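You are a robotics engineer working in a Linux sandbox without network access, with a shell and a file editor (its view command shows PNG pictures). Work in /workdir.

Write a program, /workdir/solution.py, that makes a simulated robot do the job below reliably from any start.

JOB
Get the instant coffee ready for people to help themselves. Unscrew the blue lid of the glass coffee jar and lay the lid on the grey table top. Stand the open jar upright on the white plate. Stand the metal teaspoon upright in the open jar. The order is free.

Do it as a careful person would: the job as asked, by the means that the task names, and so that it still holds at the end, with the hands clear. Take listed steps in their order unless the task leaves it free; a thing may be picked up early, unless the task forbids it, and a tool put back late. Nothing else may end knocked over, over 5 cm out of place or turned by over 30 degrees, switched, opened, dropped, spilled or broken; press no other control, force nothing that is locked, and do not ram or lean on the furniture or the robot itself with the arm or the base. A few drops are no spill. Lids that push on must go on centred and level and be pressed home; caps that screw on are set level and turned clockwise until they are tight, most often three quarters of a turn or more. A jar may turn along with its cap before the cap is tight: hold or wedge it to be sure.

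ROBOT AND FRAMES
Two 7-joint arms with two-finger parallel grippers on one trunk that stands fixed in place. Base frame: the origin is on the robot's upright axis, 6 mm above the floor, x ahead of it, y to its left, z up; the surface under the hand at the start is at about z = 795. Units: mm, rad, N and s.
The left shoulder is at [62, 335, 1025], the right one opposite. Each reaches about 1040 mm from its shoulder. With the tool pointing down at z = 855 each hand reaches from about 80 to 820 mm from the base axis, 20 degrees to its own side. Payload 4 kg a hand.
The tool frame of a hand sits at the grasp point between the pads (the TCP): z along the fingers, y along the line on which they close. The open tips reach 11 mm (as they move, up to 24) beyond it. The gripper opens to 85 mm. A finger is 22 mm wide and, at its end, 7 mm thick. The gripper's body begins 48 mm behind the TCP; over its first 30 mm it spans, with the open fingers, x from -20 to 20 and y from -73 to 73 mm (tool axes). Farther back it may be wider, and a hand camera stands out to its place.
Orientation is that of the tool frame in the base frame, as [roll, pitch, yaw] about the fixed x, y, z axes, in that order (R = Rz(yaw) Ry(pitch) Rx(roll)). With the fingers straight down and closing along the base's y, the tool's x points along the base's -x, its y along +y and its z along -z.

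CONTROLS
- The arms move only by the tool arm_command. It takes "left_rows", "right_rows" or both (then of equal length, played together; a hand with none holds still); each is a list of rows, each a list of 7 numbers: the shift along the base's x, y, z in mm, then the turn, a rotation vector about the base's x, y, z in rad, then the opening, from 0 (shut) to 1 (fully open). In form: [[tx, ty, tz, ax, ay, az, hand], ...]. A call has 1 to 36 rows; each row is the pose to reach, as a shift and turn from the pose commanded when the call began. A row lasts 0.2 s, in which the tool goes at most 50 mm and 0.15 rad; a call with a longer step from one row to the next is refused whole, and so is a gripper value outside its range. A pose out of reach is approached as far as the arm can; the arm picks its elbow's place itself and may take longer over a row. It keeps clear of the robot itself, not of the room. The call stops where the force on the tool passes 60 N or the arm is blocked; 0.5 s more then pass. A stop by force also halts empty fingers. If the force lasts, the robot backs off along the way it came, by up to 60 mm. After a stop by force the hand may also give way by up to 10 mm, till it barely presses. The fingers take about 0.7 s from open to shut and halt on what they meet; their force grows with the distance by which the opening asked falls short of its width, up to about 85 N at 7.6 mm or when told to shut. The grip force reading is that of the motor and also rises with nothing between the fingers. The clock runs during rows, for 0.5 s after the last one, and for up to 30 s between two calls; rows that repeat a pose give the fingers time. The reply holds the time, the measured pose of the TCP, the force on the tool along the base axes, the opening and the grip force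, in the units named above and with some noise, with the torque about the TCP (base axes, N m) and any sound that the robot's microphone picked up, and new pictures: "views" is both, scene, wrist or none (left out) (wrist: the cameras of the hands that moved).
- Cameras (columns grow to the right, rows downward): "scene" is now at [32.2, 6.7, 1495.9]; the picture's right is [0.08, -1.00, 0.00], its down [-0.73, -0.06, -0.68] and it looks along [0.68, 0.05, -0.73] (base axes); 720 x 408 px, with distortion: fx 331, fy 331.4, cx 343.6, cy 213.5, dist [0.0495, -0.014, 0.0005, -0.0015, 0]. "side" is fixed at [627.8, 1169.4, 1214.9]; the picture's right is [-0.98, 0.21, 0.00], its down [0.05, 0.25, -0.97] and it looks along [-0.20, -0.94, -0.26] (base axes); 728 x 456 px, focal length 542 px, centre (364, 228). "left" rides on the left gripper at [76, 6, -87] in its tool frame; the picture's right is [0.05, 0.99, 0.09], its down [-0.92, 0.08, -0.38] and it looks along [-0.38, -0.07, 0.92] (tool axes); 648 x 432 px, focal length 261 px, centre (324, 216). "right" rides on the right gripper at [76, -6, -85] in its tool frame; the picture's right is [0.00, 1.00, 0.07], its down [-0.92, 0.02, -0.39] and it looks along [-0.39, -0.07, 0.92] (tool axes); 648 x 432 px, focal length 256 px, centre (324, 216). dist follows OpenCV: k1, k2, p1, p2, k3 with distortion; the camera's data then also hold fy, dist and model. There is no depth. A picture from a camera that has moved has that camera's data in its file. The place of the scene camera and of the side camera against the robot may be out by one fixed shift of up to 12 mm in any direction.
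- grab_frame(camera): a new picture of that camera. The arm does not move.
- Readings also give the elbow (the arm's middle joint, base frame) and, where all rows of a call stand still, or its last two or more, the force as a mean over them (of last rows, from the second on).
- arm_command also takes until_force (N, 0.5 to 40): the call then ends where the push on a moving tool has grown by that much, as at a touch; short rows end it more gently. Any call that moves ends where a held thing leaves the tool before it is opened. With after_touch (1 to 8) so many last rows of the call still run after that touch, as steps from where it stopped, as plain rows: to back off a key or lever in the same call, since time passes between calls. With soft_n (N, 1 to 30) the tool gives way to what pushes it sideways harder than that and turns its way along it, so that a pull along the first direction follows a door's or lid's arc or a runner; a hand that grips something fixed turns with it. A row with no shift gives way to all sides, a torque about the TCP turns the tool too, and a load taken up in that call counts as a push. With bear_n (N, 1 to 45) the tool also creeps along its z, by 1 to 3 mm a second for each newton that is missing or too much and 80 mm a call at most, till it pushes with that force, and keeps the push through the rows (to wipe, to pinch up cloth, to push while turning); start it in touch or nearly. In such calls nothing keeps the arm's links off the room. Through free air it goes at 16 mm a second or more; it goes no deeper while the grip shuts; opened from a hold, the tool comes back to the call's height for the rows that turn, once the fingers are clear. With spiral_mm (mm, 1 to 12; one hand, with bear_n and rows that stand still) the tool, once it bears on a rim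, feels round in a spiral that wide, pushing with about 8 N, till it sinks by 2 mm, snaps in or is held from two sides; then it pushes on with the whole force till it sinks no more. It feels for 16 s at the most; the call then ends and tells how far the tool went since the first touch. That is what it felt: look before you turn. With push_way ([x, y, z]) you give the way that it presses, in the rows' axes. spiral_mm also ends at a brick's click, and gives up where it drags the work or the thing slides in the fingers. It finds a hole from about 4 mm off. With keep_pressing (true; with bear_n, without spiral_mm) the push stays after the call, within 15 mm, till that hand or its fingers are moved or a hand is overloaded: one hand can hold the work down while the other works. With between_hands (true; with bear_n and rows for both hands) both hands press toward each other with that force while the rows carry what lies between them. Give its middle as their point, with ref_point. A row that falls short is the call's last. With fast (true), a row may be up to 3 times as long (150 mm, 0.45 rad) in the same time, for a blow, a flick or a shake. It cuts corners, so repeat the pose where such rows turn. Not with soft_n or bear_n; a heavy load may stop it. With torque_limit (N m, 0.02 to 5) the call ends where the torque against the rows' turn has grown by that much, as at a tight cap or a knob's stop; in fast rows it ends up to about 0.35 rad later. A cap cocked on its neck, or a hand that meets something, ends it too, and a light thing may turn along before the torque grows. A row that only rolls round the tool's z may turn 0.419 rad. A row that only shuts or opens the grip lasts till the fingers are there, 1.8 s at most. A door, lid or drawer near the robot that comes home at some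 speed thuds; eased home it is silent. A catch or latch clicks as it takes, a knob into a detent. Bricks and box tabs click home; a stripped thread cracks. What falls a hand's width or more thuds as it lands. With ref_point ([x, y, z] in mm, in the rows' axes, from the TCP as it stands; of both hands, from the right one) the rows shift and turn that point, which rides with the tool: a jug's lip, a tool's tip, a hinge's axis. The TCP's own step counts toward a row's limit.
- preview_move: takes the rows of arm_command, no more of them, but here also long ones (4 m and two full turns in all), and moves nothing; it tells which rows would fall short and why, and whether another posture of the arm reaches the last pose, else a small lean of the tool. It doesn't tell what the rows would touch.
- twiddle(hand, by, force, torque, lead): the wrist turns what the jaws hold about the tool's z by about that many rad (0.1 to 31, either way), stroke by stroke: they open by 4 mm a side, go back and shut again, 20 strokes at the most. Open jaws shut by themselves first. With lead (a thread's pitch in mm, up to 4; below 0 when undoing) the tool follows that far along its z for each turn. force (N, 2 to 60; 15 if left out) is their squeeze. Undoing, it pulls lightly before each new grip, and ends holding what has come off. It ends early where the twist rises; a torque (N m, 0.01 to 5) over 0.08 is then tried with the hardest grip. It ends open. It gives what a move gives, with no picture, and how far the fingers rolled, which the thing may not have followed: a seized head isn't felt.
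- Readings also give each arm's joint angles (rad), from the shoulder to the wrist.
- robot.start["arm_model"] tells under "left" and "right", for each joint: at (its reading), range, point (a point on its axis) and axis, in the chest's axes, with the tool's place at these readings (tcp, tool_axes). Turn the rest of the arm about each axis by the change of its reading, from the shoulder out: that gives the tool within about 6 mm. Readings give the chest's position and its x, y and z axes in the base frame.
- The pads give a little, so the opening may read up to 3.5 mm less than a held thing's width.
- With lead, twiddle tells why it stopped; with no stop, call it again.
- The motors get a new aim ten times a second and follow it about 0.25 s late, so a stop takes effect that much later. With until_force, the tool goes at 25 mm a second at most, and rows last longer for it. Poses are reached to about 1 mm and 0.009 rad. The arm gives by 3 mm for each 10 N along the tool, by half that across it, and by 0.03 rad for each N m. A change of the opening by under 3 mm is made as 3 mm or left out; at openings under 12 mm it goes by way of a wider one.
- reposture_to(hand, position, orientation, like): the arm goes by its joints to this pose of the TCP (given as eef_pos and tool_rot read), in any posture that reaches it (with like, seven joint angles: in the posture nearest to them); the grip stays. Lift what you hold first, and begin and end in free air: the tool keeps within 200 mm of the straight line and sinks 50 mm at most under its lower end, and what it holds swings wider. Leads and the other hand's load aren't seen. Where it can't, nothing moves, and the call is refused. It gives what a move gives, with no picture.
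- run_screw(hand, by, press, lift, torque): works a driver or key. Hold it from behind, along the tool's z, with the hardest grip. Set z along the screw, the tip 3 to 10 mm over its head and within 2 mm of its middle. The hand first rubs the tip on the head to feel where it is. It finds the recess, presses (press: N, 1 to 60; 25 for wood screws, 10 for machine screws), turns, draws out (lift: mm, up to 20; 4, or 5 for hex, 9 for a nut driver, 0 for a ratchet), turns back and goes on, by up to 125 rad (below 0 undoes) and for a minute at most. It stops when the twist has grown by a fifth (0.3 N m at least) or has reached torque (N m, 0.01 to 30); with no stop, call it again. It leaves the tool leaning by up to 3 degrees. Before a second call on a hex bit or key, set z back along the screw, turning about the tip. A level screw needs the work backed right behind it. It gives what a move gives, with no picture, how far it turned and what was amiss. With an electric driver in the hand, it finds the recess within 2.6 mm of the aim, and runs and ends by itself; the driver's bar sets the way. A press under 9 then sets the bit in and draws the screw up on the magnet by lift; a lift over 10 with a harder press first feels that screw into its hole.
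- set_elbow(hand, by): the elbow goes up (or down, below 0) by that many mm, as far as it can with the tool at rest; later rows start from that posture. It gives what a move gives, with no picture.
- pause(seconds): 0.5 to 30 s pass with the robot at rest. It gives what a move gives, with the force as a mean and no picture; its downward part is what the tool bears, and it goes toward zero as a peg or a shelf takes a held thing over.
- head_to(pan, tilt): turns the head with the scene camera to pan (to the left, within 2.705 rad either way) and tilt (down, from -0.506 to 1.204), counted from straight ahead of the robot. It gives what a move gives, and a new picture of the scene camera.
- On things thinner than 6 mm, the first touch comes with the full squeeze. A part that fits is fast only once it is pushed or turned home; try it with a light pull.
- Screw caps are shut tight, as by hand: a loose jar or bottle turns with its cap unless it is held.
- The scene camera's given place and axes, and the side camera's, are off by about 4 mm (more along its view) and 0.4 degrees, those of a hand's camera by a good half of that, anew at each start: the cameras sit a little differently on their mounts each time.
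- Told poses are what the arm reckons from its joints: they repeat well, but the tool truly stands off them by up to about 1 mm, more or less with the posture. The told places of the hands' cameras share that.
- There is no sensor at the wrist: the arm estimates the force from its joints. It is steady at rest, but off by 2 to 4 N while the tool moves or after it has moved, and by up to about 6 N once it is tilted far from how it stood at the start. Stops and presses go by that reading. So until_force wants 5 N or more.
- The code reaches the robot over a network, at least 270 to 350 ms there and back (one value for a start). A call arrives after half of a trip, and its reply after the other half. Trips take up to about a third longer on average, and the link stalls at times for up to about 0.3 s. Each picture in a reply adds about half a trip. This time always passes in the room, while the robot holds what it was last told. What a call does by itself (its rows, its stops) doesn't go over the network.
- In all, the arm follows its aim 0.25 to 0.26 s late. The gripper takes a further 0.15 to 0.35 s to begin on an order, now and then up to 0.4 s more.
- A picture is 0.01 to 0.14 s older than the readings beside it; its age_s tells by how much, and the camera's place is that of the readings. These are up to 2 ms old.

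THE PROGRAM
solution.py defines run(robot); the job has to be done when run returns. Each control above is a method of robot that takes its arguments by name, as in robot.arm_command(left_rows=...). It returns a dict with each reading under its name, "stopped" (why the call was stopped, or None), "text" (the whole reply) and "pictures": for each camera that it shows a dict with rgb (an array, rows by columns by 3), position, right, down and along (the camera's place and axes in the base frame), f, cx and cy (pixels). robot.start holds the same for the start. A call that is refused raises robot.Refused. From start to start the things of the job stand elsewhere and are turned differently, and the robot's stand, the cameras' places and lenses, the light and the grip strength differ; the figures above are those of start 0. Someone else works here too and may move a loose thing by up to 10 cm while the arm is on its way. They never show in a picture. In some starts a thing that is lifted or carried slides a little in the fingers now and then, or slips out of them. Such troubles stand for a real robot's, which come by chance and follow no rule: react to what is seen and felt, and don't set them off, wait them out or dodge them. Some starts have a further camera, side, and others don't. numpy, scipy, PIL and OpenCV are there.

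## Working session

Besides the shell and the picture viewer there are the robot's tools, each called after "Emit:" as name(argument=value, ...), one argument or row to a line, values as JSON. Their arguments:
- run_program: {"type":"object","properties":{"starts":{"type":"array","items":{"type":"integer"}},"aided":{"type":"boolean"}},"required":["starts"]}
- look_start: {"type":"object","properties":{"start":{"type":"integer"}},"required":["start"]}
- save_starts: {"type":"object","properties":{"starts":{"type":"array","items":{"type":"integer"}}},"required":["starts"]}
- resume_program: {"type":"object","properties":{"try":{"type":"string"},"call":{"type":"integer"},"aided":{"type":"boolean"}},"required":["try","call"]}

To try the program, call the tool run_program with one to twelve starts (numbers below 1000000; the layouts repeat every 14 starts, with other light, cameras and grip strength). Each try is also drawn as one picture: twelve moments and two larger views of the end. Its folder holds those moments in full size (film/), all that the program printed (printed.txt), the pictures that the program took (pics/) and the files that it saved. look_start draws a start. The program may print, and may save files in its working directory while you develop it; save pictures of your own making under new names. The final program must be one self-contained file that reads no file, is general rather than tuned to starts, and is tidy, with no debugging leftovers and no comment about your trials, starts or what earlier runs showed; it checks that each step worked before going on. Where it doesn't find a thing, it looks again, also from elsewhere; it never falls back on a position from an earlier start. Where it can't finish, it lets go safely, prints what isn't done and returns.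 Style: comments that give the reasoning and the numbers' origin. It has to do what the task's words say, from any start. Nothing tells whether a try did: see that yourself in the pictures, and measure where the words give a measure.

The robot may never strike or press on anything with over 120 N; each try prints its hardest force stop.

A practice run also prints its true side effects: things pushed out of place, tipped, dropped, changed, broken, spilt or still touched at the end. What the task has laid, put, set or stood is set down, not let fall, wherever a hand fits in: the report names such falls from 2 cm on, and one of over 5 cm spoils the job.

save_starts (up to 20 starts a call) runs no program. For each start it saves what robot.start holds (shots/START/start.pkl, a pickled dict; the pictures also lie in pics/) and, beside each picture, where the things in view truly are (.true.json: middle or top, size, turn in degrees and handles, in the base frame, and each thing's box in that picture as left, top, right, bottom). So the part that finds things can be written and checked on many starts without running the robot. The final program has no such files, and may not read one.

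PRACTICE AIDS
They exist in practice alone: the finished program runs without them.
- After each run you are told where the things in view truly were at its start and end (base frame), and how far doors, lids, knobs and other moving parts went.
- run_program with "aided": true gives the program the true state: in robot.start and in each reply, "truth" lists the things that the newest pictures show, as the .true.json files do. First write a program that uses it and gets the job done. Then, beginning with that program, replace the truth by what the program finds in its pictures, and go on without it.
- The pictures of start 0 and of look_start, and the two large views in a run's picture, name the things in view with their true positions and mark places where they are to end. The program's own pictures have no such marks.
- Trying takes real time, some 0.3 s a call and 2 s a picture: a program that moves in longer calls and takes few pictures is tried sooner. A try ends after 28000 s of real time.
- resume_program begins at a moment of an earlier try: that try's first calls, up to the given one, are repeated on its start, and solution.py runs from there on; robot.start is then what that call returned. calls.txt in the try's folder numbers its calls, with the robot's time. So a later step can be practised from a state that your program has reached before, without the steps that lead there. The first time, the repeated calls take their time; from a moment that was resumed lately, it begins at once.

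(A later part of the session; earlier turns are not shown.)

```bash
cd /workdir && cat src/p2_vision.py
```

```text
# ---------------------------------------------------------------------------------------------
# Seeing. There is no depth, so each finder proposes places in space and asks the pictures.
# ---------------------------------------------------------------------------------------------

AREA = grid(np.arange(170, 1000, 2.0), np.arange(-740, 740, 2.0))  # all that the arms reach


def cell_of(place):
    cell = np.round((place[:2] - AREA[0, 0, :2]) / 2).astype(int)
    return tuple(np.clip(cell, 0, np.subtract(AREA.shape[:2], 1)))


def around(place):
    """The cells of AREA where a thing last seen at this place can be: it may be moved by 100 mm."""
    return apart(AREA, place) < 125


def local_contrast(image, reach):
    """The range of an image's values within so many pixels."""
    steps = itertools.product(range(-reach, reach + 1), repeat=2)
    return np.ptp([np.roll(image, step, (0, 1)) for step in steps], axis=0)


class View:
    """A picture with its camera. Its colour maps are NaN where a screen hides the room."""

    def __init__(self, picture, screens=(), correction=0.0):
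        self.origin = np.array(picture["position"]) + correction
        self.axes = np.array([picture[name] for name in ("right", "down", "along")])
        self.focal = np.array([picture["f"], picture.get("fy", picture["f"])])
        self.centre = np.array([picture["cx"], picture["cy"]]) - 0.5
        self.distortion = picture.get("dist")

        rgb = cv2.GaussianBlur(picture["rgb"].astype(np.float32), (0, 0), 0.6) + 8  # 8 calms the blacks
        rgb[self.covered(screens, rgb.shape[:2])] = np.nan
        # Table, floor and paper fill most of any picture and are all but neutral, so dividing
        # by the medians takes out both colour cast and exposure.
        rgb /= np.nanmedian(rgb / rgb.mean(-1, keepdims=True), axis=(0, 1)) * np.nanmedian(rgb)
        red, green, blue = np.moveaxis(rgb, -1, 0)
        self.light, self.grey = np.log(rgb), np.log(rgb.mean(-1))
        self.blue = np.clip(8 * (0.88 - np.maximum(red, green) / blue), 0, 1)
        self.green = np.clip(8 * (0.88 - np.maximum(red, blue) / green), 0, 1)
        dark = np.clip(5 * (0.75 - rgb.mean(-1)), 0, 1)
        self.coffee_or_label = np.maximum(dark, self.blue) * (1 - self.green)
        self.busy = np.clip(8 * (local_contrast(self.grey, 2) - 0.15), 0, 1)

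    def covered(self, screens, shape):
        """The pixels behind convex clouds of points, with a margin of 5."""
        mask = np.zeros(shape, np.uint8)
        for screen in screens:
            pixels = self.project(screen)
            pixels = pixels[np.isfinite(pixels[:, 0])].astype(np.int32)
            if len(pixels) > 2:
                cv2.fillConvexPoly(mask, cv2.convexHull(pixels), 1)
        return cv2.dilate(mask, np.ones((11, 11))) > 0

    def hide(self, screens):
        """Blank tall things out of the grey map, in which flat things are looked for."""
        self.grey[self.covered(screens, self.grey.shape)] = np.nan

    def project(self, points):
        """Pixel coordinates; NaN for points that are not well in front of the lens."""
        local = (points - self.origin) @ self.axes.T
        xy = local[..., :2] / np.where(local[..., 2:] > 10, local[..., 2:], np.nan)
        if self.distortion is not None:
            # The polynomial holds only inside the picture; its skew terms stay under a pixel.
            k1, k2 = self.distortion[:2]
            square = np.minimum((xy * xy).sum(-1, keepdims=True), 3)
            xy = xy * (1 + square * (k1 + square * k2))
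        return (xy * self.focal + self.centre).astype(np.float32)

    def at(self, image, points, nudge=0.0):
        """What one of the colour maps shows at points in space, optionally some pixels aside."""
        pixels = np.nan_to_num(self.project(points) + np.float32(nudge), nan=-9)
        values = cv2.remap(image, pixels.reshape(len(pixels), -1, 2), None, cv2.INTER_LINEAR,
                           borderValue=(np.nan,) * 3)
        return values.reshape(pixels.shape[:-1] + image.shape[2:])


def search(score, start, spans, step):
    """The point within the spans (x, y, z) that scores best, coarsely and then finely."""
    best, spans = np.array(start, float), np.array(spans, float)
    for _ in range(2):
        points = best + grid(*(np.arange(-s, s + step / 2, step) for s in spans)).reshape(-1, 3)
        scores = np.nan_to_num(score(points))
        best, spans, step = points[np.argmax(scores)], np.minimum(spans, step), step / 4
    return best, scores.max()


def camera_error(pictures_and_tools):
    """By how much a hand's camera is off its told place (tool axes), from its own open fingers.

    The jar leaves the fingers 5 mm a side, and the told place alone may be out by nearly that.
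    """
    steps = np.linspace(0, 1, 8)[:, None]
    edges = (((10, 43.5, 10), (10, 48, 10), (0.6, 0, 0.6)),  # a pad's outline: from, to, outward
             ((7, 42.5, 11), (-7, 42.5, 11), (0, -0.9, 0)),
             ((-11, 42.5, 6), (-11, 42.5, -12), (0, -0.9, 0)))
    finger = np.vstack([np.hstack([a + steps * np.subtract(b, a), np.tile(out, (8, 1))]) for a, b, out in edges])
    outline, outward = np.hsplit(np.vstack([finger, finger * (1, -1, 1, 1, -1, 1)]), 2)
    views = [(View(picture), tool) for picture, tool in pictures_and_tools]

    def dark_on_light(errors):
        points = outline - errors[:, None]
        rises = [view.at(view.grey, placed(tool, points + outward))
                 - view.at(view.grey, placed(tool, points - outward)) for view, tool in views]
        return np.nanmean(rises, axis=(0, 2))

    error, contrast = search(dark_on_light, (0, 0, 0), (9, 9, 9), 1.0)
    return error if contrast > 0.25 else np.zeros(3)


def table_height(views, guess):
    """The height at which the print on the papers coincides in the pictures."""
    def agreement(height):
        layers = [view.at(view.grey, AREA[20:-40, 80:-80] + height * UP) for view in views]
        details = [np.nan_to_num(np.clip(cv2.GaussianBlur(a, (0, 0), 1) - cv2.GaussianBlur(a, (0, 0), 3), -.05, .05))
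                   for a in layers]
        return sum(np.sum(a * b) for a, b in itertools.combinations(details, 2))

    rough = max(guess + np.arange(-40, 41, 4.0), key=agreement)
    return max(rough + np.arange(-3, 3.1, 0.5), key=agreement) - 2  # the sheets are 0 to 4 mm thick


def silhouette(view, profile, foot):
    """Up to 120 points round the outline of a round thing, from its foot, with outward normals in pixels."""
    surface = rings(profile, 48)
    pixels = view.project(surface + foot)
    corners = cv2.convexHull(pixels, returnPoints=False)[:, 0]
    corners = np.append(corners, corners[0])
    sides = np.diff(pixels[corners], axis=0)
    along = np.append(0, np.cumsum(np.linalg.norm(sides, axis=1)))
    marks = np.arange(0, along[-1] - 1, max(3, along[-1] / 120))
    points = np.column_stack([np.interp(marks, along, c) for c in surface[corners].T])
    radii, heights = np.transpose(profile)
    points[:, :2] = unit(points[:, :2]) * np.interp(points[:, 2:], heights, radii)  # a hull spans a waist
    return points, unit(sides[:, ::-1] * (1, -1))[np.searchsorted(along, marks, "right") - 1]


def fit_outline(views, colour, profile, foot, stages):
    """Move a round thing, by stages of (spans, step), to where its colour ends at its outline and
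    lighter ground begins. Gives its foot and a score."""
    def score(feet):
        values = []
        for view, points, outward in outlines:
            def drop(image, reach):
                inside, outside = (view.at(image, feet[:, None] + points, n * outward) for n in (-reach, reach))
                return inside - outside

            lighter = np.maximum(-drop(view.light, 1).min(-1), 0)
            shade = getattr(view, colour)
            values.append(lighter / (lighter + 0.4) + 0.3 * (drop(shade, 1) + drop(shade, 4)))
        # An outline that is partly hidden must not win by what little shows of it.
        return np.nansum(np.hstack(values), 1) / np.maximum(np.isfinite(np.hstack(values)).sum(1), fullest)

    for spans, step in stages:
        outlines = []
        for view in views:
            if np.isfinite(view.project(rings(profile, 48) + foot)).all():
                points, normals = silhouette(view, profile, foot)
                # The two samples lie one search step apart, so that no edge falls between the trials.
                pixels = 0.6 * step * view.focal[0] / np.linalg.norm(points.mean(0) + foot - view.origin)
                outlines.append((view, points, normals * max(1.2, pixels)))
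        if not outlines:
            return foot, 0.0
        fullest = 0.9 * max(len(points) for _, points, _ in outlines)
        foot, best = search(score, foot, spans, step)
    return foot, best


def disc_mean(image, radius):
    kernel = cv2.getStructuringElement(cv2.MORPH_ELLIPSE, (2 * int(radius) + 1,) * 2).astype(np.float32)
    return cv2.filter2D(image, -1, kernel / kernel.sum())


def peaks(scores, count, gap):
    """Cells of the highest local maxima that lie at least the gap apart."""
    tops = np.argwhere((scores == ndimage.maximum_filter(scores, 2 * gap + 1)) & (scores > 0.02))
    return [tuple(cell) for cell in tops[np.argsort(-scores[tuple(tops.T)])[:count]]]


def columns(views, colour, where, base, heights, radius, vote=np.nanmin):
    """Likely feet, each with a score, of an upright thing of that colour and radius.

    By default a point in space counts only if every view that sees it shows the colour there,
    which leaves out whatever stands on the floor beyond the table.
    """
    points = AREA[::2, ::2] + base * UP
    filled = np.zeros(points.shape[:2], np.float32)
    for height in heights:
        seen = np.array([view.at(getattr(view, colour), points + height * UP) for view in views])
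        filled += np.where(np.isfinite(seen).sum(0) >= min(2, len(views)), vote(seen, 0), 0) / len(heights)
    scores = 4 / 3 * (disc_mean(filled, radius / 4) - disc_mean(filled, radius / 2))  # disc less ring
    return [(points[cell], scores[cell]) for cell in peaks(scores * where[::2, ::2], 4, 12)]


def find_lid(views, where, bases):
    """The middle of the lid's lower edge, if that is at about one of the given heights; else None."""
    profile = ((LID_RADIUS, 0), (LID_RADIUS - 1, LID_HEIGHT - 2), (LID_RADIUS - 3, LID_HEIGHT))
    leeway = 12 if len(views) > 1 else 0  # one view alone cannot tell height from size
    # Lying, it is behind the jar in some views, so they need not all agree.
    found = [one for base in bases
             for one in columns(views, "blue", where, base, [LID_HEIGHT / 2], LID_RADIUS, np.nanmean)]
    foot, filled = max(found, key=lambda one: one[1], default=(None, 0))
    if filled < 0.4:
        return None
    foot, outline = fit_outline(views, "blue", profile, foot, [((12, 12, leeway), 3.0), ((2, 2, leeway / 6), 2.0)])
    note("lid", foot, outline, filled)
    return foot if outline > 0.55 else None


FOOT_SEARCH = (((66, 66, 0), 6.0), ((10, 10, 0), 2.0))  # along one line of sight, a column is 60 mm out


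def find_jar(views, where, base):
    """The jar's foot, or None. Open or shut, it is a column of dark coffee and blue label."""
    # Each further view carves more off the column, but makes the outline surer.
    least_outline, least_filled = (0.45, 0.08) if len(views) > 1 else (0.38, 0.15)
    fits = []
    for foot, filled in columns(views, "coffee_or_label", where, base, (20, 45, 70, 95), JAR_RADIUS):
        foot, outline = fit_outline(views, "coffee_or_label", JAR_PROFILE, foot, FOOT_SEARCH)
        note("jar", foot, outline, filled)
        if where[cell_of(foot)] and outline > least_outline and filled > least_filled:
            fits.append((outline, foot))
    return max(fits, key=lambda fit: fit[0], default=(0, None))[1]


def find_clear_jar(views, where, base):
    """Where its coffee is too loose to make it dark, the jar is still a column full of small contrasts."""
    found = columns(views, "busy", where, base, (20, 50, 80, 110, 140), JAR_RADIUS)
    note("clear", found[:2])
    least = 0.22 if len(views) > 1 else 0.33  # in a survey the jar scores 0.3 or more, print 0.15 at most
    return next((foot for foot, score in found if score > least), None)


def find_mug(views, where, table):
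    """The green mug's pose, x toward its handle, or None."""
    profile = ((MUG_RADIUS, 2), (MUG_RADIUS, MUG_HEIGHT))
    handle = grid(MUG_RADIUS + np.arange(10, MUG_HANDLE, 6), [0], np.arange(20, 85, 8)).reshape(-1, 3)
    # From above only its white inside shows, so here the views need not all agree.
    for foot, score in columns(views, "green", where, table, (5, 20, 35), MUG_RADIUS, np.nanmean):
        note("mug", foot, score)
        if score > 0.1:
            foot, _ = fit_outline(views, "green", profile, foot, FOOT_SEARCH)
            poses = [shift(foot) @ turn(angle * UP) for angle in np.radians(np.arange(0, 360, 10))]
            points, body = np.array([placed(pose, handle) for pose in poses]), [rings(profile, 24) + foot]
            beside_body = [view.at(view.green * ~view.covered(body, view.green.shape), points) for view in views]
            return poses[np.argmax(np.nansum(beside_body, (0, 2)))]
    return None


def edge_field(view, points):
    """Edges on a level grid of points, as complex numbers that turn twice as fast as the edge's
    normal. Light on dark and dark on light then count alike, print and grain cancel out, and any
    edge that stands well out of the grain has the same weight."""
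    light = view.at(view.grey, points)
    slope = cv2.Sobel(light, -1, 0, 1, scale=1 / 8) + 1j * cv2.Sobel(light, -1, 1, 0, scale=1 / 8)
    grain = max(0.015, 3 * np.nanquantile(np.abs(slope), 0.4))  # most of any picture is plain
    return slope ** 2 / (np.abs(slope) ** 2 + grain ** 2)


def along_outline(field, outline):
    """For each cell: how well the edges follow a closed outline (in cells) centred there, and
    which share of that outline is in sight."""
    sides = np.roll(outline, -1, axis=0) - outline
    normals = sides[:, 1] - 1j * sides[:, 0]
    half = int(np.abs(outline).max()) + 2
    cells = tuple(np.round(outline + sides / 2 + half).astype(int).T)
    pattern, weight = np.zeros((2 * half + 1,) * 2, np.complex64), np.zeros((2 * half + 1,) * 2, np.float32)
    np.add.at(pattern, cells, normals ** 2 / np.abs(normals))
    np.add.at(weight, cells, np.abs(normals))

    def correlate(image, kernel):
        return cv2.filter2D(np.nan_to_num(image).astype(np.float32), -1, kernel / weight.sum(),
                            borderType=cv2.BORDER_CONSTANT)

    return (correlate(field.real, pattern.real) + correlate(field.imag, pattern.imag),
            correlate(np.isfinite(field), weight))


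def find_plate(views, where, table):
    """The plate's foot, or None. It may look as grey as the table, but its rim always shows."""
    fields = [edge_field(view, AREA + (table + PLATE_HEIGHT) * UP) for view in views]
    best = np.zeros(AREA.shape[:2])
    for radius in PLATE_RADIUS + np.arange(-6, 7, 2):
        match, seen = np.sum([along_outline(field, rings([(radius / 2, 0)], 300)[:, :2]) for field in fields], 0)
        best = np.maximum(best, where * match / np.maximum(seen, 0.55 + 0.2 * len(views)))  # a short arc is no proof
    note("rim", AREA.reshape(-1, 3)[np.argmax(best)], best.max())
    return AREA.reshape(-1, 3)[np.argmax(best)] + table * UP if best.max() > 0.45 else None


def flat_edges(views, table):
    """The edge field of what lies in the table's plane; all else falls elsewhere in each view."""
    fields = np.array([edge_field(view, AREA + (table + 1) * UP) for view in views])
    return ndimage.gaussian_filter(np.nanmedian(fields.real, 0) + 1j * np.nanmedian(fields.imag, 0), 1)


def find_table_top(views, head_view, table, known_point):
    """For each cell of AREA, how far it lies inside the table's outline (below 0: outside)."""
    field = flat_edges(views, table)
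    strength = np.abs(field)
    # The floor's joints can coincide in two views, so an edge counts only as much as every view
    # shows it nearby: within 4 mm, or within 16 mm for the head's camera.
    for view, size in [(view, 5) for view in views] + [(head_view, 17)]:
        own = ndimage.gaussian_filter(edge_field(view, AREA + table * UP).real, 1)
        along, across = (ndimage.maximum_filter(np.nan_to_num(sign * own, nan=1), size) for sign in (1, -1))
        strength = np.minimum(strength, np.where(field.real > 0, along, across))
    edge = strength > 0.1
    places, directions = AREA[edge], (strength * field / np.abs(field))[edge]
    offsets = np.arange(-1300, 1300, 4)

    def two_sides(angle, width, counted):
        """Strength and middle of the best two long lines, that far apart, across a direction."""
        weights = counted * np.maximum(0, (directions * np.exp(-2j * angle)).real)
        lines, _ = np.histogram(places @ heading(angle), np.append(offsets - 2, offsets[-1] + 2), weights=weights)
        lines = ndimage.uniform_filter(lines, 3) - ndimage.median_filter(lines, 13)  # print is no line
        pairs = (np.roll(lines, width // 8) + np.roll(lines, -width // 8))
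        pairs *= np.abs(offsets - known_point @ heading(angle)) < width / 2
        return pairs.max(), offsets[np.argmax(pairs)]

    def rectangle(angle):
        long_sides, ahead = two_sides(angle, TABLE_DEPTH, 1)
        between = np.abs(places @ heading(angle) - ahead) < TABLE_DEPTH / 2
        short_sides, aside = two_sides(angle + np.pi / 2, TABLE_WIDTH, between)
        return long_sides + short_sides, angle, ahead, aside

    _, angle, ahead, aside = max(rectangle(angle) for angle in np.radians(np.arange(-25, 25, 0.25)))
    note("table", np.degrees(angle), ahead * heading(angle) + aside * heading(angle + np.pi / 2))
    return np.minimum(TABLE_DEPTH / 2 - np.abs(AREA @ heading(angle) - ahead),
                      TABLE_WIDTH / 2 - np.abs(AREA @ heading(angle + np.pi / 2) - aside))


def bare_room(views, table, on_table):
    """For each cell of AREA, the distance to the nearest sheet, print or thing."""
    field = flat_edges(views, table)
    plain = on_table & (np.abs(field) < 0.17)
    # Blank paper has no edges, but it is lighter than the top, and yellower or bluer. Under half of
    # the plain cells are paper, so the 30th percentile is the top's own colour in each view.
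    lights = [view.at(view.light, AREA + table * UP) for view in views]
    rise = np.nanmedian([light - np.nanquantile(light[plain], 0.3, axis=0) for light in lights], 0)
    rise = cv2.blur(np.nan_to_num(rise), (5, 5))
    paleness = rise.mean(-1) + 2 * np.abs(rise[..., 1] - rise[..., 2])  # top: up to 0.15; paper: from 0.2
    marks, _ = ndimage.label((np.abs(field) >= 0.17) | (paleness > 0.17), np.ones((3, 3)))
    marked = (marks > 0) & (np.bincount(marks.ravel())[marks] > 40)  # smaller ones are scratches
    return 2 * ndimage.distance_transform_edt(np.pad(on_table & np.isfinite(field) & ~marked, 1))[1:-1, 1:-1]


def spoon_outline():
    """Points round the spoon and their outward normals. The spoon's frame has its origin on the
    table under its middle, x toward the bowl and z up."""
    along = np.concatenate([[0.1, 2], np.arange(5, 94, 5.0), np.arange(94, 137, 2.5), [138.5, 139.9]])
    half, height = (np.interp(along, SPOON_SHAPE[:, 0], SPOON_SHAPE[:, i]) for i in (1, 2))
    side = np.column_stack([along - SPOON_LENGTH / 2, half, height])
    points = np.vstack([side, side[::-1] * (1, -1, 1)])
    return points, unit(np.cross(UP, np.roll(points, -1, 0) - np.roll(points, 1, 0)))


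def fit_spoon(views, guess):
    """Refine a spoon's pose. The score is high where the picture changes across the outline but
    neither beside it nor, as print does, along it; and that on both sides of handle and bowl."""
    outline, normals = spoon_outline()
    quarter = 2 * (outline[:, 0] > SPOON_NECK - SPOON_LENGTH / 2) + (outline[:, 1] > 0)

    def pose(change):  # a unit moves the outline across itself by about 1 mm at most
        return guess @ shift((2 * change[0], change[1], 0)) @ turn(UP * change[2] / 60)

    def edginess(changes):
        poses = np.array([pose(change) for change in changes])
        turns = poses[:, :3, :3].transpose(0, 2, 1)
        points, outward = outline @ turns + poses[:, None, :3, 3], normals @ turns
        offsets, scores = (2 * np.cross(guess[:3, 2], outward) - outward, -outward, 0, outward, 3 * outward), []
        for view in views:
            pixel = max(1.0, 1.1 * np.linalg.norm(guess[:3, 3] - view.origin) / view.focal[0])
            greys = np.array([view.at(view.grey, points + pixel * offset) for offset in offsets])
            jumps = np.array([np.ptp(some, axis=0) for some in (greys[:2], greys[1:4], greys[3:])])
            along, across, beside = jumps / (jumps + 0.3)
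            scores.append(across - np.maximum(beside, 0.7 * along))
        scores = np.nan_to_num(np.nanmean(scores, 0))
        quarters = np.array([scores[:, quarter == k].mean(1) for k in range(4)])
        return 0.7 * quarters.mean(0) + 0.3 * quarters.min(0)

    change, score = search(edginess, (0, 0, 0), (6, 6, 6), 1.5)
    return pose(change), score


def spoon_match(glitter, edges, angle):
    """For each cell of AREA: how much it looks as if the spoon lay there, turned by that angle.

    It mirrors the room, so it has no colour of its own. Its bowl glitters out to both flanks, and
    the edges at its handle run lengthwise, unlike those of letters, and end with it, unlike a sheet's.
    """
    def excess(image, part, other_part, share):
        kernel = part / part.sum() - share * other_part / other_part.sum()
        return np.maximum(0, cv2.filter2D(image.astype(np.float32), -1, kernel))

    x, y, _ = np.moveaxis(placed(turn(-angle * UP), grid(*[np.arange(-100, 101, 2.0)] * 2)), -1, 0)
    aside = np.abs(y) - np.interp(x + SPOON_LENGTH / 2, SPOON_SHAPE[:, 0], SPOON_SHAPE[:, 1])
    past, past_neck = np.abs(x) - SPOON_LENGTH / 2, x + SPOON_LENGTH / 2 > SPOON_NECK
    distance = np.maximum(aside, past)
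    on, beside, beyond = distance < 0.5, (distance > 5) & (distance < 16), (aside < 3) & (past > 6) & (past < 30)
    flanks = [excess(glitter, on * past_neck * np.maximum(0, 4 + side * y), beside, 0.5) for side in (1, -1)]
    return np.minimum(*flanks) * excess(-(edges * np.exp(-2j * angle)).real, on & ~past_neck, beyond, 1)


def find_spoons(views, where, ground):
    """Likely poses of the spoon with their scores, the best first. Ground is what it would lie on,
    as a point for each cell of AREA."""
    level = ground + 8 * UP
    contrast = np.nanmedian([local_contrast(view.at(view.grey, level), 1) for view in views], 0)
    glitter = np.nan_to_num(np.clip(2.5 * contrast - 0.2, 0, 1), nan=0.3)
    edges = np.nan_to_num(np.nanmean([edge_field(view, level) for view in views], 0))
    angles = np.radians(np.arange(0, 360, 6))
    matches = [spoon_match(glitter, edges, angle) for angle in angles]

    best, fits, found = np.max(matches, 0), [], []
    for cell in peaks(best * where, 14, 6):  # a small gap, since bold print beside the spoon may match better
        pose = shift(ground[cell]) @ turn(angles[np.argmax([match[cell] for match in matches])] * UP)
        for _ in range(2):  # its shadow can draw the match farther aside than one fit searches
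            pose, outline = fit_spoon(views, pose)
        fits.append((pose, outline * best[cell]))
    for pose, score in sorted(fits, key=lambda fit: -fit[1]):
        if all(apart(pose[:3, 3], better[:3, 3]) > 40 for better, _ in found):
            found.append((pose, score))
    note("spoons", [(pose[:2, 3], np.degrees(bearing(pose[:, 0])), 10 * score) for pose, score in found[:3]])
    return found
```

```bash
cd /workdir && sed -n 1,330p src/p4_job.py
```

```text
# ---------------------------------------------------------------------------------------------
# What is known of the table
# ---------------------------------------------------------------------------------------------

# Where the hands survey from, as (x, |y|, forward tilt), 400 mm over the top. Even with the narrowest
# lens, each place on the table then shows in two to six pictures. The last is also where they rest.
STANDS = ((330, 170, 0.35), (520, 150, 0.6), (700, 260, 0.65), (490, 450, 0.5))
# Offsets (x, |y|) of the stands for looking again, when something was not found.
ELSEWHERE = ((0, 0), (-30, 110), (35, 30), (-50, 60))


def stand_pose(hand, stand, offset=(0, 0)):
    x, y, tilt = stand
    position = (x + offset[0], SIDE[hand] * (y + offset[1]), TABLE_GUESS + 400)
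    return make_pose(position, (np.sin(tilt), 0, -np.cos(tilt)), heading(0))


def from_line(points, start, end):
    """Distance, as seen from above, of points from the stretch between two places."""
    way = (end - start)[:2]
    share = np.clip((points - start)[..., :2] @ way / max(way @ way, 1), 0, 1)
    return apart(points, start[:2] + share[..., None] * way)


def cheapest(costs):
    """Up to 60 points of AREA, 15 mm apart at least, by rising cost."""
    for _ in range(60):
        if np.isfinite(costs.min()):
            spot = AREA.reshape(-1, 3)[np.argmin(costs)]
            costs[apart(AREA, spot) < 15] = np.inf
            yield spot


class Scene:
    """Feet of the round things, poses of mug and spoon (None if not found), and maps over AREA."""

    def __init__(self, rig):
        self.rig = rig
        self.table = self.plate = self.jar = self.lid = self.mug = self.spoon = None
        self.inside = None  # distance inside the table's outline
        self.ground = None  # AREA at the height of the table or, where that stands, half that of the plate
        self.room = None  # radius of bare top round each cell
        self.ever_room = 0.0  # the same, at its largest so far: it tells what the lid now covers
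        self.not_bare = []  # places that looked bare but did not feel so
        self.spoons = []  # all that looks like the spoon from afar, the likeliest first
        self.missed_pinches = []  # where the fingers went down without getting it
        self.look_alikes = []  # where it seemed to be from afar, but was not
        self.jar_unseen = None  # where a close look last failed to make out the jar
        self.poor_surveys = 0
        self.begun = self.lid_laid = self.spoon_in_jar = False

    def survey(self, spoon_wanted):
        rig, shots = self.rig, []
        for stand in STANDS:
            for hand in SIDE:
                rig.travel(hand, stand_pose(hand, stand, ELSEWHERE[self.poor_surveys % len(ELSEWHERE)]))
            shots += [(hand, rig.shoot(hand)) for hand in SIDE]
        if self.table is None:
            for hand in SIDE:
                rig.camera_error[hand] = camera_error([(shot[0], shot[2]) for name, shot in shots if name == hand])
        views = [rig.look(hand, shot) for hand, shot in shots]
        # The head's camera is too far out to measure by, but its angle helps to rule things out.
        self.read(views, rig.look("scene"), spoon_wanted)
        if any(thing is None for thing in [self.plate, self.jar, self.lid] + [self.spoon] * spoon_wanted):
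            self.poor_surveys += 1
        self.publish()

    def read(self, views, head_view, spoon_wanted):
        if self.table is None or self.poor_surveys and not self.begun:
            self.table = table_height(views, TABLE_GUESS)
            self.inside = find_table_top(views, head_view, self.table, STANDS[-1][0] * heading(0))
            lid = find_lid(views, self.inside > 10, [self.table + LID_SEAT])
            if lid is not None:  # the lid on the jar is nearer to the cameras and tells the height twice as well
                self.table = (self.table + 2 * (lid[2] - LID_SEAT)) / 3
        where, all_views = self.inside > 10, views + [head_view]

        self.plate = find_plate(views, where, self.table)
        on_plate = np.zeros_like(where) if self.plate is None else apart(AREA, self.plate) < PLATE_RADIUS
        self.ground = AREA + (self.table + PLATE_HEIGHT / 2 * on_plate[..., None]) * UP
        self.mug = find_mug(all_views, where, self.table)
        self.lid = find_lid(views, where, self.table + np.array([0, PLATE_HEIGHT, LID_SEAT]))

        def foot_under(point):
            return np.append(point[:2], self.table + PLATE_FLOOR * on_plate[cell_of(point)])

        if self.lid is not None and self.lid[2] > self.table + LID_SEAT / 2:
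            jar = self.lid
        else:
            for other in (self.lid, None if self.mug is None else self.mug[:3, 3]):
                if other is not None:  # from above, either is a dark disc like the jar
                    where = where & (apart(AREA, other) > 2 * LID_RADIUS)
            jar = find_jar(all_views, where, self.table)
            if jar is None:
                jar = find_clear_jar(all_views, where, self.table + PLATE_FLOOR)
            else:
                jar, _ = fit_outline(views, "coffee_or_label", JAR_PROFILE, foot_under(jar), FOOT_SEARCH[1:])
        self.jar = None if jar is None else foot_under(jar)

        tall = [SHAPES[name] + foot for name, foot in (("jar", self.jar), ("lid", self.lid)) if foot is not None]
        tall += [] if self.mug is None else [placed(self.mug, SHAPES["mug"])]
        for view in views:
            view.hide(tall)
        self.room = bare_room(views, self.table, self.inside > 0)
        if self.plate is not None:
            self.room = np.minimum(self.room, apart(AREA, self.plate) - PLATE_RADIUS)
        self.ever_room = np.maximum(self.ever_room, self.room)

        spoons = find_spoons(views, self.inside > 10, self.ground) if spoon_wanted else []
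        spoons.sort(key=lambda spoon: -spoon[1] * self.trust(spoon[0]))
        self.spoons = [pose for pose, score in spoons if score > 0.008][:4]  # a faint spoon scores 0.02
        self.spoon = self.spoons[0] if self.spoons else None

    def publish(self):
        """Tell the rig what stands in its way. The mug gets 8 mm extra, since it is never seen closely."""
        obstacles = [("table", self.table * UP, np.inf, 0), ("trunk and head", np.zeros(3), 130, np.inf),
                     ("plate", self.plate, PLATE_RADIUS, PLATE_HEIGHT),
                     ("jar", self.jar, JAR_RADIUS, LID_SEAT + LID_HEIGHT),
                     ("lid", None if self.jar_shut() else self.lid, LID_RADIUS, LID_HEIGHT)]
        if self.mug is not None:
            handle = placed(self.mug, (MUG_RADIUS + MUG_HANDLE / 2, 0, 0))
            obstacles += [("mug", self.mug[:3, 3], MUG_RADIUS + 8, MUG_HEIGHT),
                          ("mug", handle, MUG_HANDLE / 2 + 8, MUG_HEIGHT - 10)]
        self.rig.obstacles = [one for one in obstacles if one[1] is not None and not self.rig.holder(one[0])]

    def put_jar(self, foot):
        if self.jar_shut():
            self.lid = self.lid + foot - self.jar
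        self.jar = foot
        self.publish()

    def confirms_jar(self, seen, within):
        """Whether a close look agrees with the survey; if not, that calls for a new survey.

        One picture may fail against a difficult background. So where the new survey has found
        the jar in the same place again, the survey holds.
        """
        if seen is not None and apart(seen, self.jar) < within:
            return True
        if self.jar_unseen is None or apart(self.jar_unseen, self.jar) > 10:
            self.jar_unseen = self.jar
            raise Setback("the jar is not where it was")
        return False

    def jar_shut(self):
        return self.jar is not None and self.lid is not None and apart(self.lid, self.jar) < JAR_RADIUS

    def on_plate(self, foot, within=PLATE_RADIUS):
        return self.plate is not None and apart(foot, self.plate) < within

    def lid_on_table(self):
        """A lid that has only fallen there has not been laid down."""
        return (self.lid_laid and self.lid is not None and self.lid[2] < self.table + 12
                and self.ever_room[cell_of(self.lid)] > LID_RADIUS - 8)

    def misses_near(self, point, radius):
        return sum(apart(tips, point) < radius for tips in self.missed_pinches)

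    def trust(self, spoon):
        """How far to believe in a spoon seen in that pose. It is halved for each false alarm there, for
        every two misses, and for a bowl on the table's edge, where things on the floor show."""
        alarms = sum(apart(place, spoon[:3, 3]) < 30 for place in self.look_alikes)
        on_edge = self.inside[cell_of(placed(spoon, (SPOON_NECK / 2, 0, 0)))] < 10
        return 0.5 ** (alarms + self.misses_near(spoon[:3, 3], SPOON_LENGTH / 2) / 2 + on_edge)

    def from_spoon(self, points):
        if self.spoon is None:
            return np.inf
        return from_line(points, *placed(self.spoon, [(-SPOON_LENGTH / 2, 0, 0), (SPOON_LENGTH / 2, 0, 0)]))


# ---------------------------------------------------------------------------------------------
# The lid
# ---------------------------------------------------------------------------------------------

def lid_grips(rig, hand, lid):
    """Top grips on the lid, those with the camera outward first. The tips end 7 mm over its edge."""
    outward = bearing(rig.outward(hand, lid))
    return [make_pose(lid + (7 + tip_reach(2 * LID_RADIUS)) * UP, -UP, heading(outward + yaw))
            for yaw in sorted(np.arange(-2, 2.1, 0.4), key=abs)]


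def lid_reach(rig, scene, hand, lid):
    """A pose over a lying lid and one that grips it, or None. Leant by 0.2 rad at most, the
    lid's middle has 6 mm to settle."""
    under = ("table", "lid", "plate") if scene.on_plate(lid) else ("table", "lid")
    for grip in sorted(lid_grips(rig, hand, lid), key=lambda grip: np.linalg.norm(turn_between(rig.tool(hand), grip))):
        grip = rig.leaning(hand, grip, 0.2, lid)
        poses = [rig.above(hand, grip, 60), grip]
        postures = rig.feasible(hand, poses, FULL_OPENING, 8, under)
        if postures and rig.arm_gap(hand, postures, FULL_OPENING) > 35:
            return poses
    return None


def lid_spot_costs(rig, scene, hand, jar):
    """Over AREA: how bad a place each cell is for the lid, while the jar stands at the given foot."""
    room = np.minimum(scene.room, apart(AREA, jar) - 2 * JAR_RADIUS)
    reach = apart(AREA, rig.arms[hand].shoulder)
    off_way = from_line(AREA, jar, scene.plate)
    costs = (10 * np.maximum(0, LID_RADIUS + 20 - room)  # well clear of sheets and the table's edge
             + 2 * np.maximum(0, reach - 700)  # beyond that the hand has to lean
             + 4 * np.maximum(0, 100 - scene.from_spoon(AREA))  # fingers need room beside the spoon
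             + np.maximum(0, 90 - off_way)  # the jar should not pass over it
             + 0.3 * apart(AREA, jar) + np.maximum(0, 100 - scene.inside)  # a short way, and far from the floor
             + 0.5 * from_line(AREA, scene.jar, scene.plate))  # far off, a blank pad can pass for table
    return np.where((room > LID_RADIUS + 2) & (reach < 775), costs, np.inf)


def lay_lid(rig, scene):
    """Tells whether there was bare table top within the hand's reach."""
    hand = rig.holder("lid")
    if not hand:
        raise Setback("the lid has slipped out")
    costs = lid_spot_costs(rig, scene, hand, scene.jar)
    for place in scene.not_bare:
        costs[apart(AREA, place) < 150] = np.inf
    # The hand is a column 400 mm tall and, with its margin, 80 mm in radius.
    other_arm = np.vstack(rig.parts(OTHER[hand]))
    in_the_way = cKDTree(other_arm[other_arm[:, 2] < scene.table + 400, :2])
    costs[np.isfinite(in_the_way.query(AREA[..., :2], distance_upper_bound=80)[0])] = np.inf
    for spot in cheapest(costs):
        spot = spot + scene.table * UP
        poses = lid_reach(rig, scene, hand, spot)
        if poses is None:
            continue
        # Across at about the height that it has, and then straight down.
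        height = np.clip(rig.held(hand)[2, 3] - scene.table + 10, 60, JAR_HEIGHT + 50)
        rig.travel(hand, rig.above(hand, poses[1], height))
        rig.move(hand, [rig.above(hand, poses[1], level) for level in np.linspace(height, 45, 4)[1:]], 30.0)
        # Should the lid slide up between the pads as it lands, the tips feel the table 7 mm later.
        touched = rig.move(hand, [poses[1], shift(-22 * UP) @ poses[1]], 2.0, TOUCH_FORCE)
        if touched and rig.tool(hand)[2, 3] < poses[1][2, 3] + 18:  # a slide in the fingers may explain 18
            rig.leave(hand, "lid", [rig.above(hand, poses[1], LID_HEIGHT + 10)])
            scene.lid, scene.lid_laid = spot, True
            scene.publish()
            rig.move(hand, poses[:1])
            return True
        scene.not_bare.append(spot)
        costs[apart(AREA, spot) < 150] = np.inf
        rig.move(hand, poses[:1])
    return False


def move_lid(rig, scene):
    """Lay the lid on bare table top, from the hand or from where it has come to lie."""
    if not rig.holder("lid"):
        near, far = sorted(SIDE, key=lambda hand: apart(scene.lid, rig.arms[hand].shoulder))
        hand = near if lid_reach(rig, scene, near, scene.lid) else far

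        def plan():
            return lid_reach(rig, scene, hand, scene.lid)

        def see():
            return find_lid([rig.look(hand)], around(scene.lid), [scene.lid[2]])

        poses = close_in(rig, scene, hand, "lid", plan, see)
        rig.move(hand, poses, 5.0, TOUCH_FORCE)  # the plate's rim may stop a finger up to 10 mm short
        if rig.tool(hand)[2, 3] > poses[1][2, 3] + 10 or not rig.take(hand, "lid", shift(scene.lid)):
            raise Setback("the fingers did not get round the lid")
        scene.lid_laid = False
        scene.publish()
        rig.move(hand, poses[:1])
    if not lay_lid(rig, scene):
        raise Setback("no bare table top for the lid is within reach")


def unscrew(rig, scene, hand):
    """Take the lid off the jar, which stands on its foot in the other hand's grip."""
    def plan():
        for grip in lid_grips(rig, hand, scene.lid):
            poses = [rig.above(hand, grip, 70), rig.above(hand, grip, 30), rig.leaning(hand, grip, 0.03)]
            if rig.feasible(hand, poses, FULL_OPENING, 8):
                return poses
        return None

    def see():
        view = rig.look(hand, rig.shoot(hand, [hand]))  # the other hand is behind the lid
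        return find_lid([view], apart(AREA, scene.lid) < 30, [scene.lid[2]])

    poses = close_in(rig, scene, hand, "lid", plan, see)
    rig.move(hand, poses[1:2])
    if rig.move(hand, poses[2:], 5.0, TOUCH_FORCE):
        raise Setback("the fingers met the lid's top")
    for _ in range(3):
        # The thread takes about one turn. The torque lets a tight lid be tried with the hardest grip.
        rig.call("twiddle", hand=hand, by=-9, force=40, torque=3, lead=-3)
        seat = rig.tool(hand)
        if not rig.take(hand, "lid", shift(scene.lid + seat[:3, 3] - poses[2][:3, 3])):
            raise Setback("the fingers have lost the lid")
        # A lid that is still on its thread holds the hand back within a few mm.
        if not rig.move(hand, [rig.above(hand, seat, 20)], 3.0, 2 * TOUCH_FORCE):
            rig.move(hand, [rig.above(hand, seat, 45)])
            scene.lid = None
            return
        rig.move(hand, [seat])
        rig.release(hand, 2 * LID_RADIUS + 9)
    raise Setback("the lid does not come off")


def close_in(rig, scene, hand, name, plan, see):
    """Go to the first of the planned poses and look at the thing from there, until it is where the
    plan took it to be. Gives the poses planned for where it was seen last."""
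    settled = False
    for _ in range(5):
        poses = plan()
        if poses is None:
            raise Setback(f"the {hand} hand cannot get at the {name}")
        if settled:
            return poses
        rig.travel(hand, poses[0])
        seen = see()
        if seen is None:
            raise Setback(f"the {name} is not where it was")
        settled = np.linalg.norm(seen - getattr(scene, name)) < 12
        setattr(scene, name, seen)
        note("close_in", name, scene)
        scene.publish()
    raise Setback(f"the {name} does not stay in its place")


# ---------------------------------------------------------------------------------------------
# The jar
# ---------------------------------------------------------------------------------------------

# Pitched down by 10 degrees, the hand's plug stays 24 mm over the table, above the plate's rim,
# and its camera stays out of the circle of the fingers that turn the lid.
SIDE_PITCH = np.radians(10)
CARRY_HEIGHT = 38  # clears the plate's rim and the pad of paper, with a margin for sliding
```

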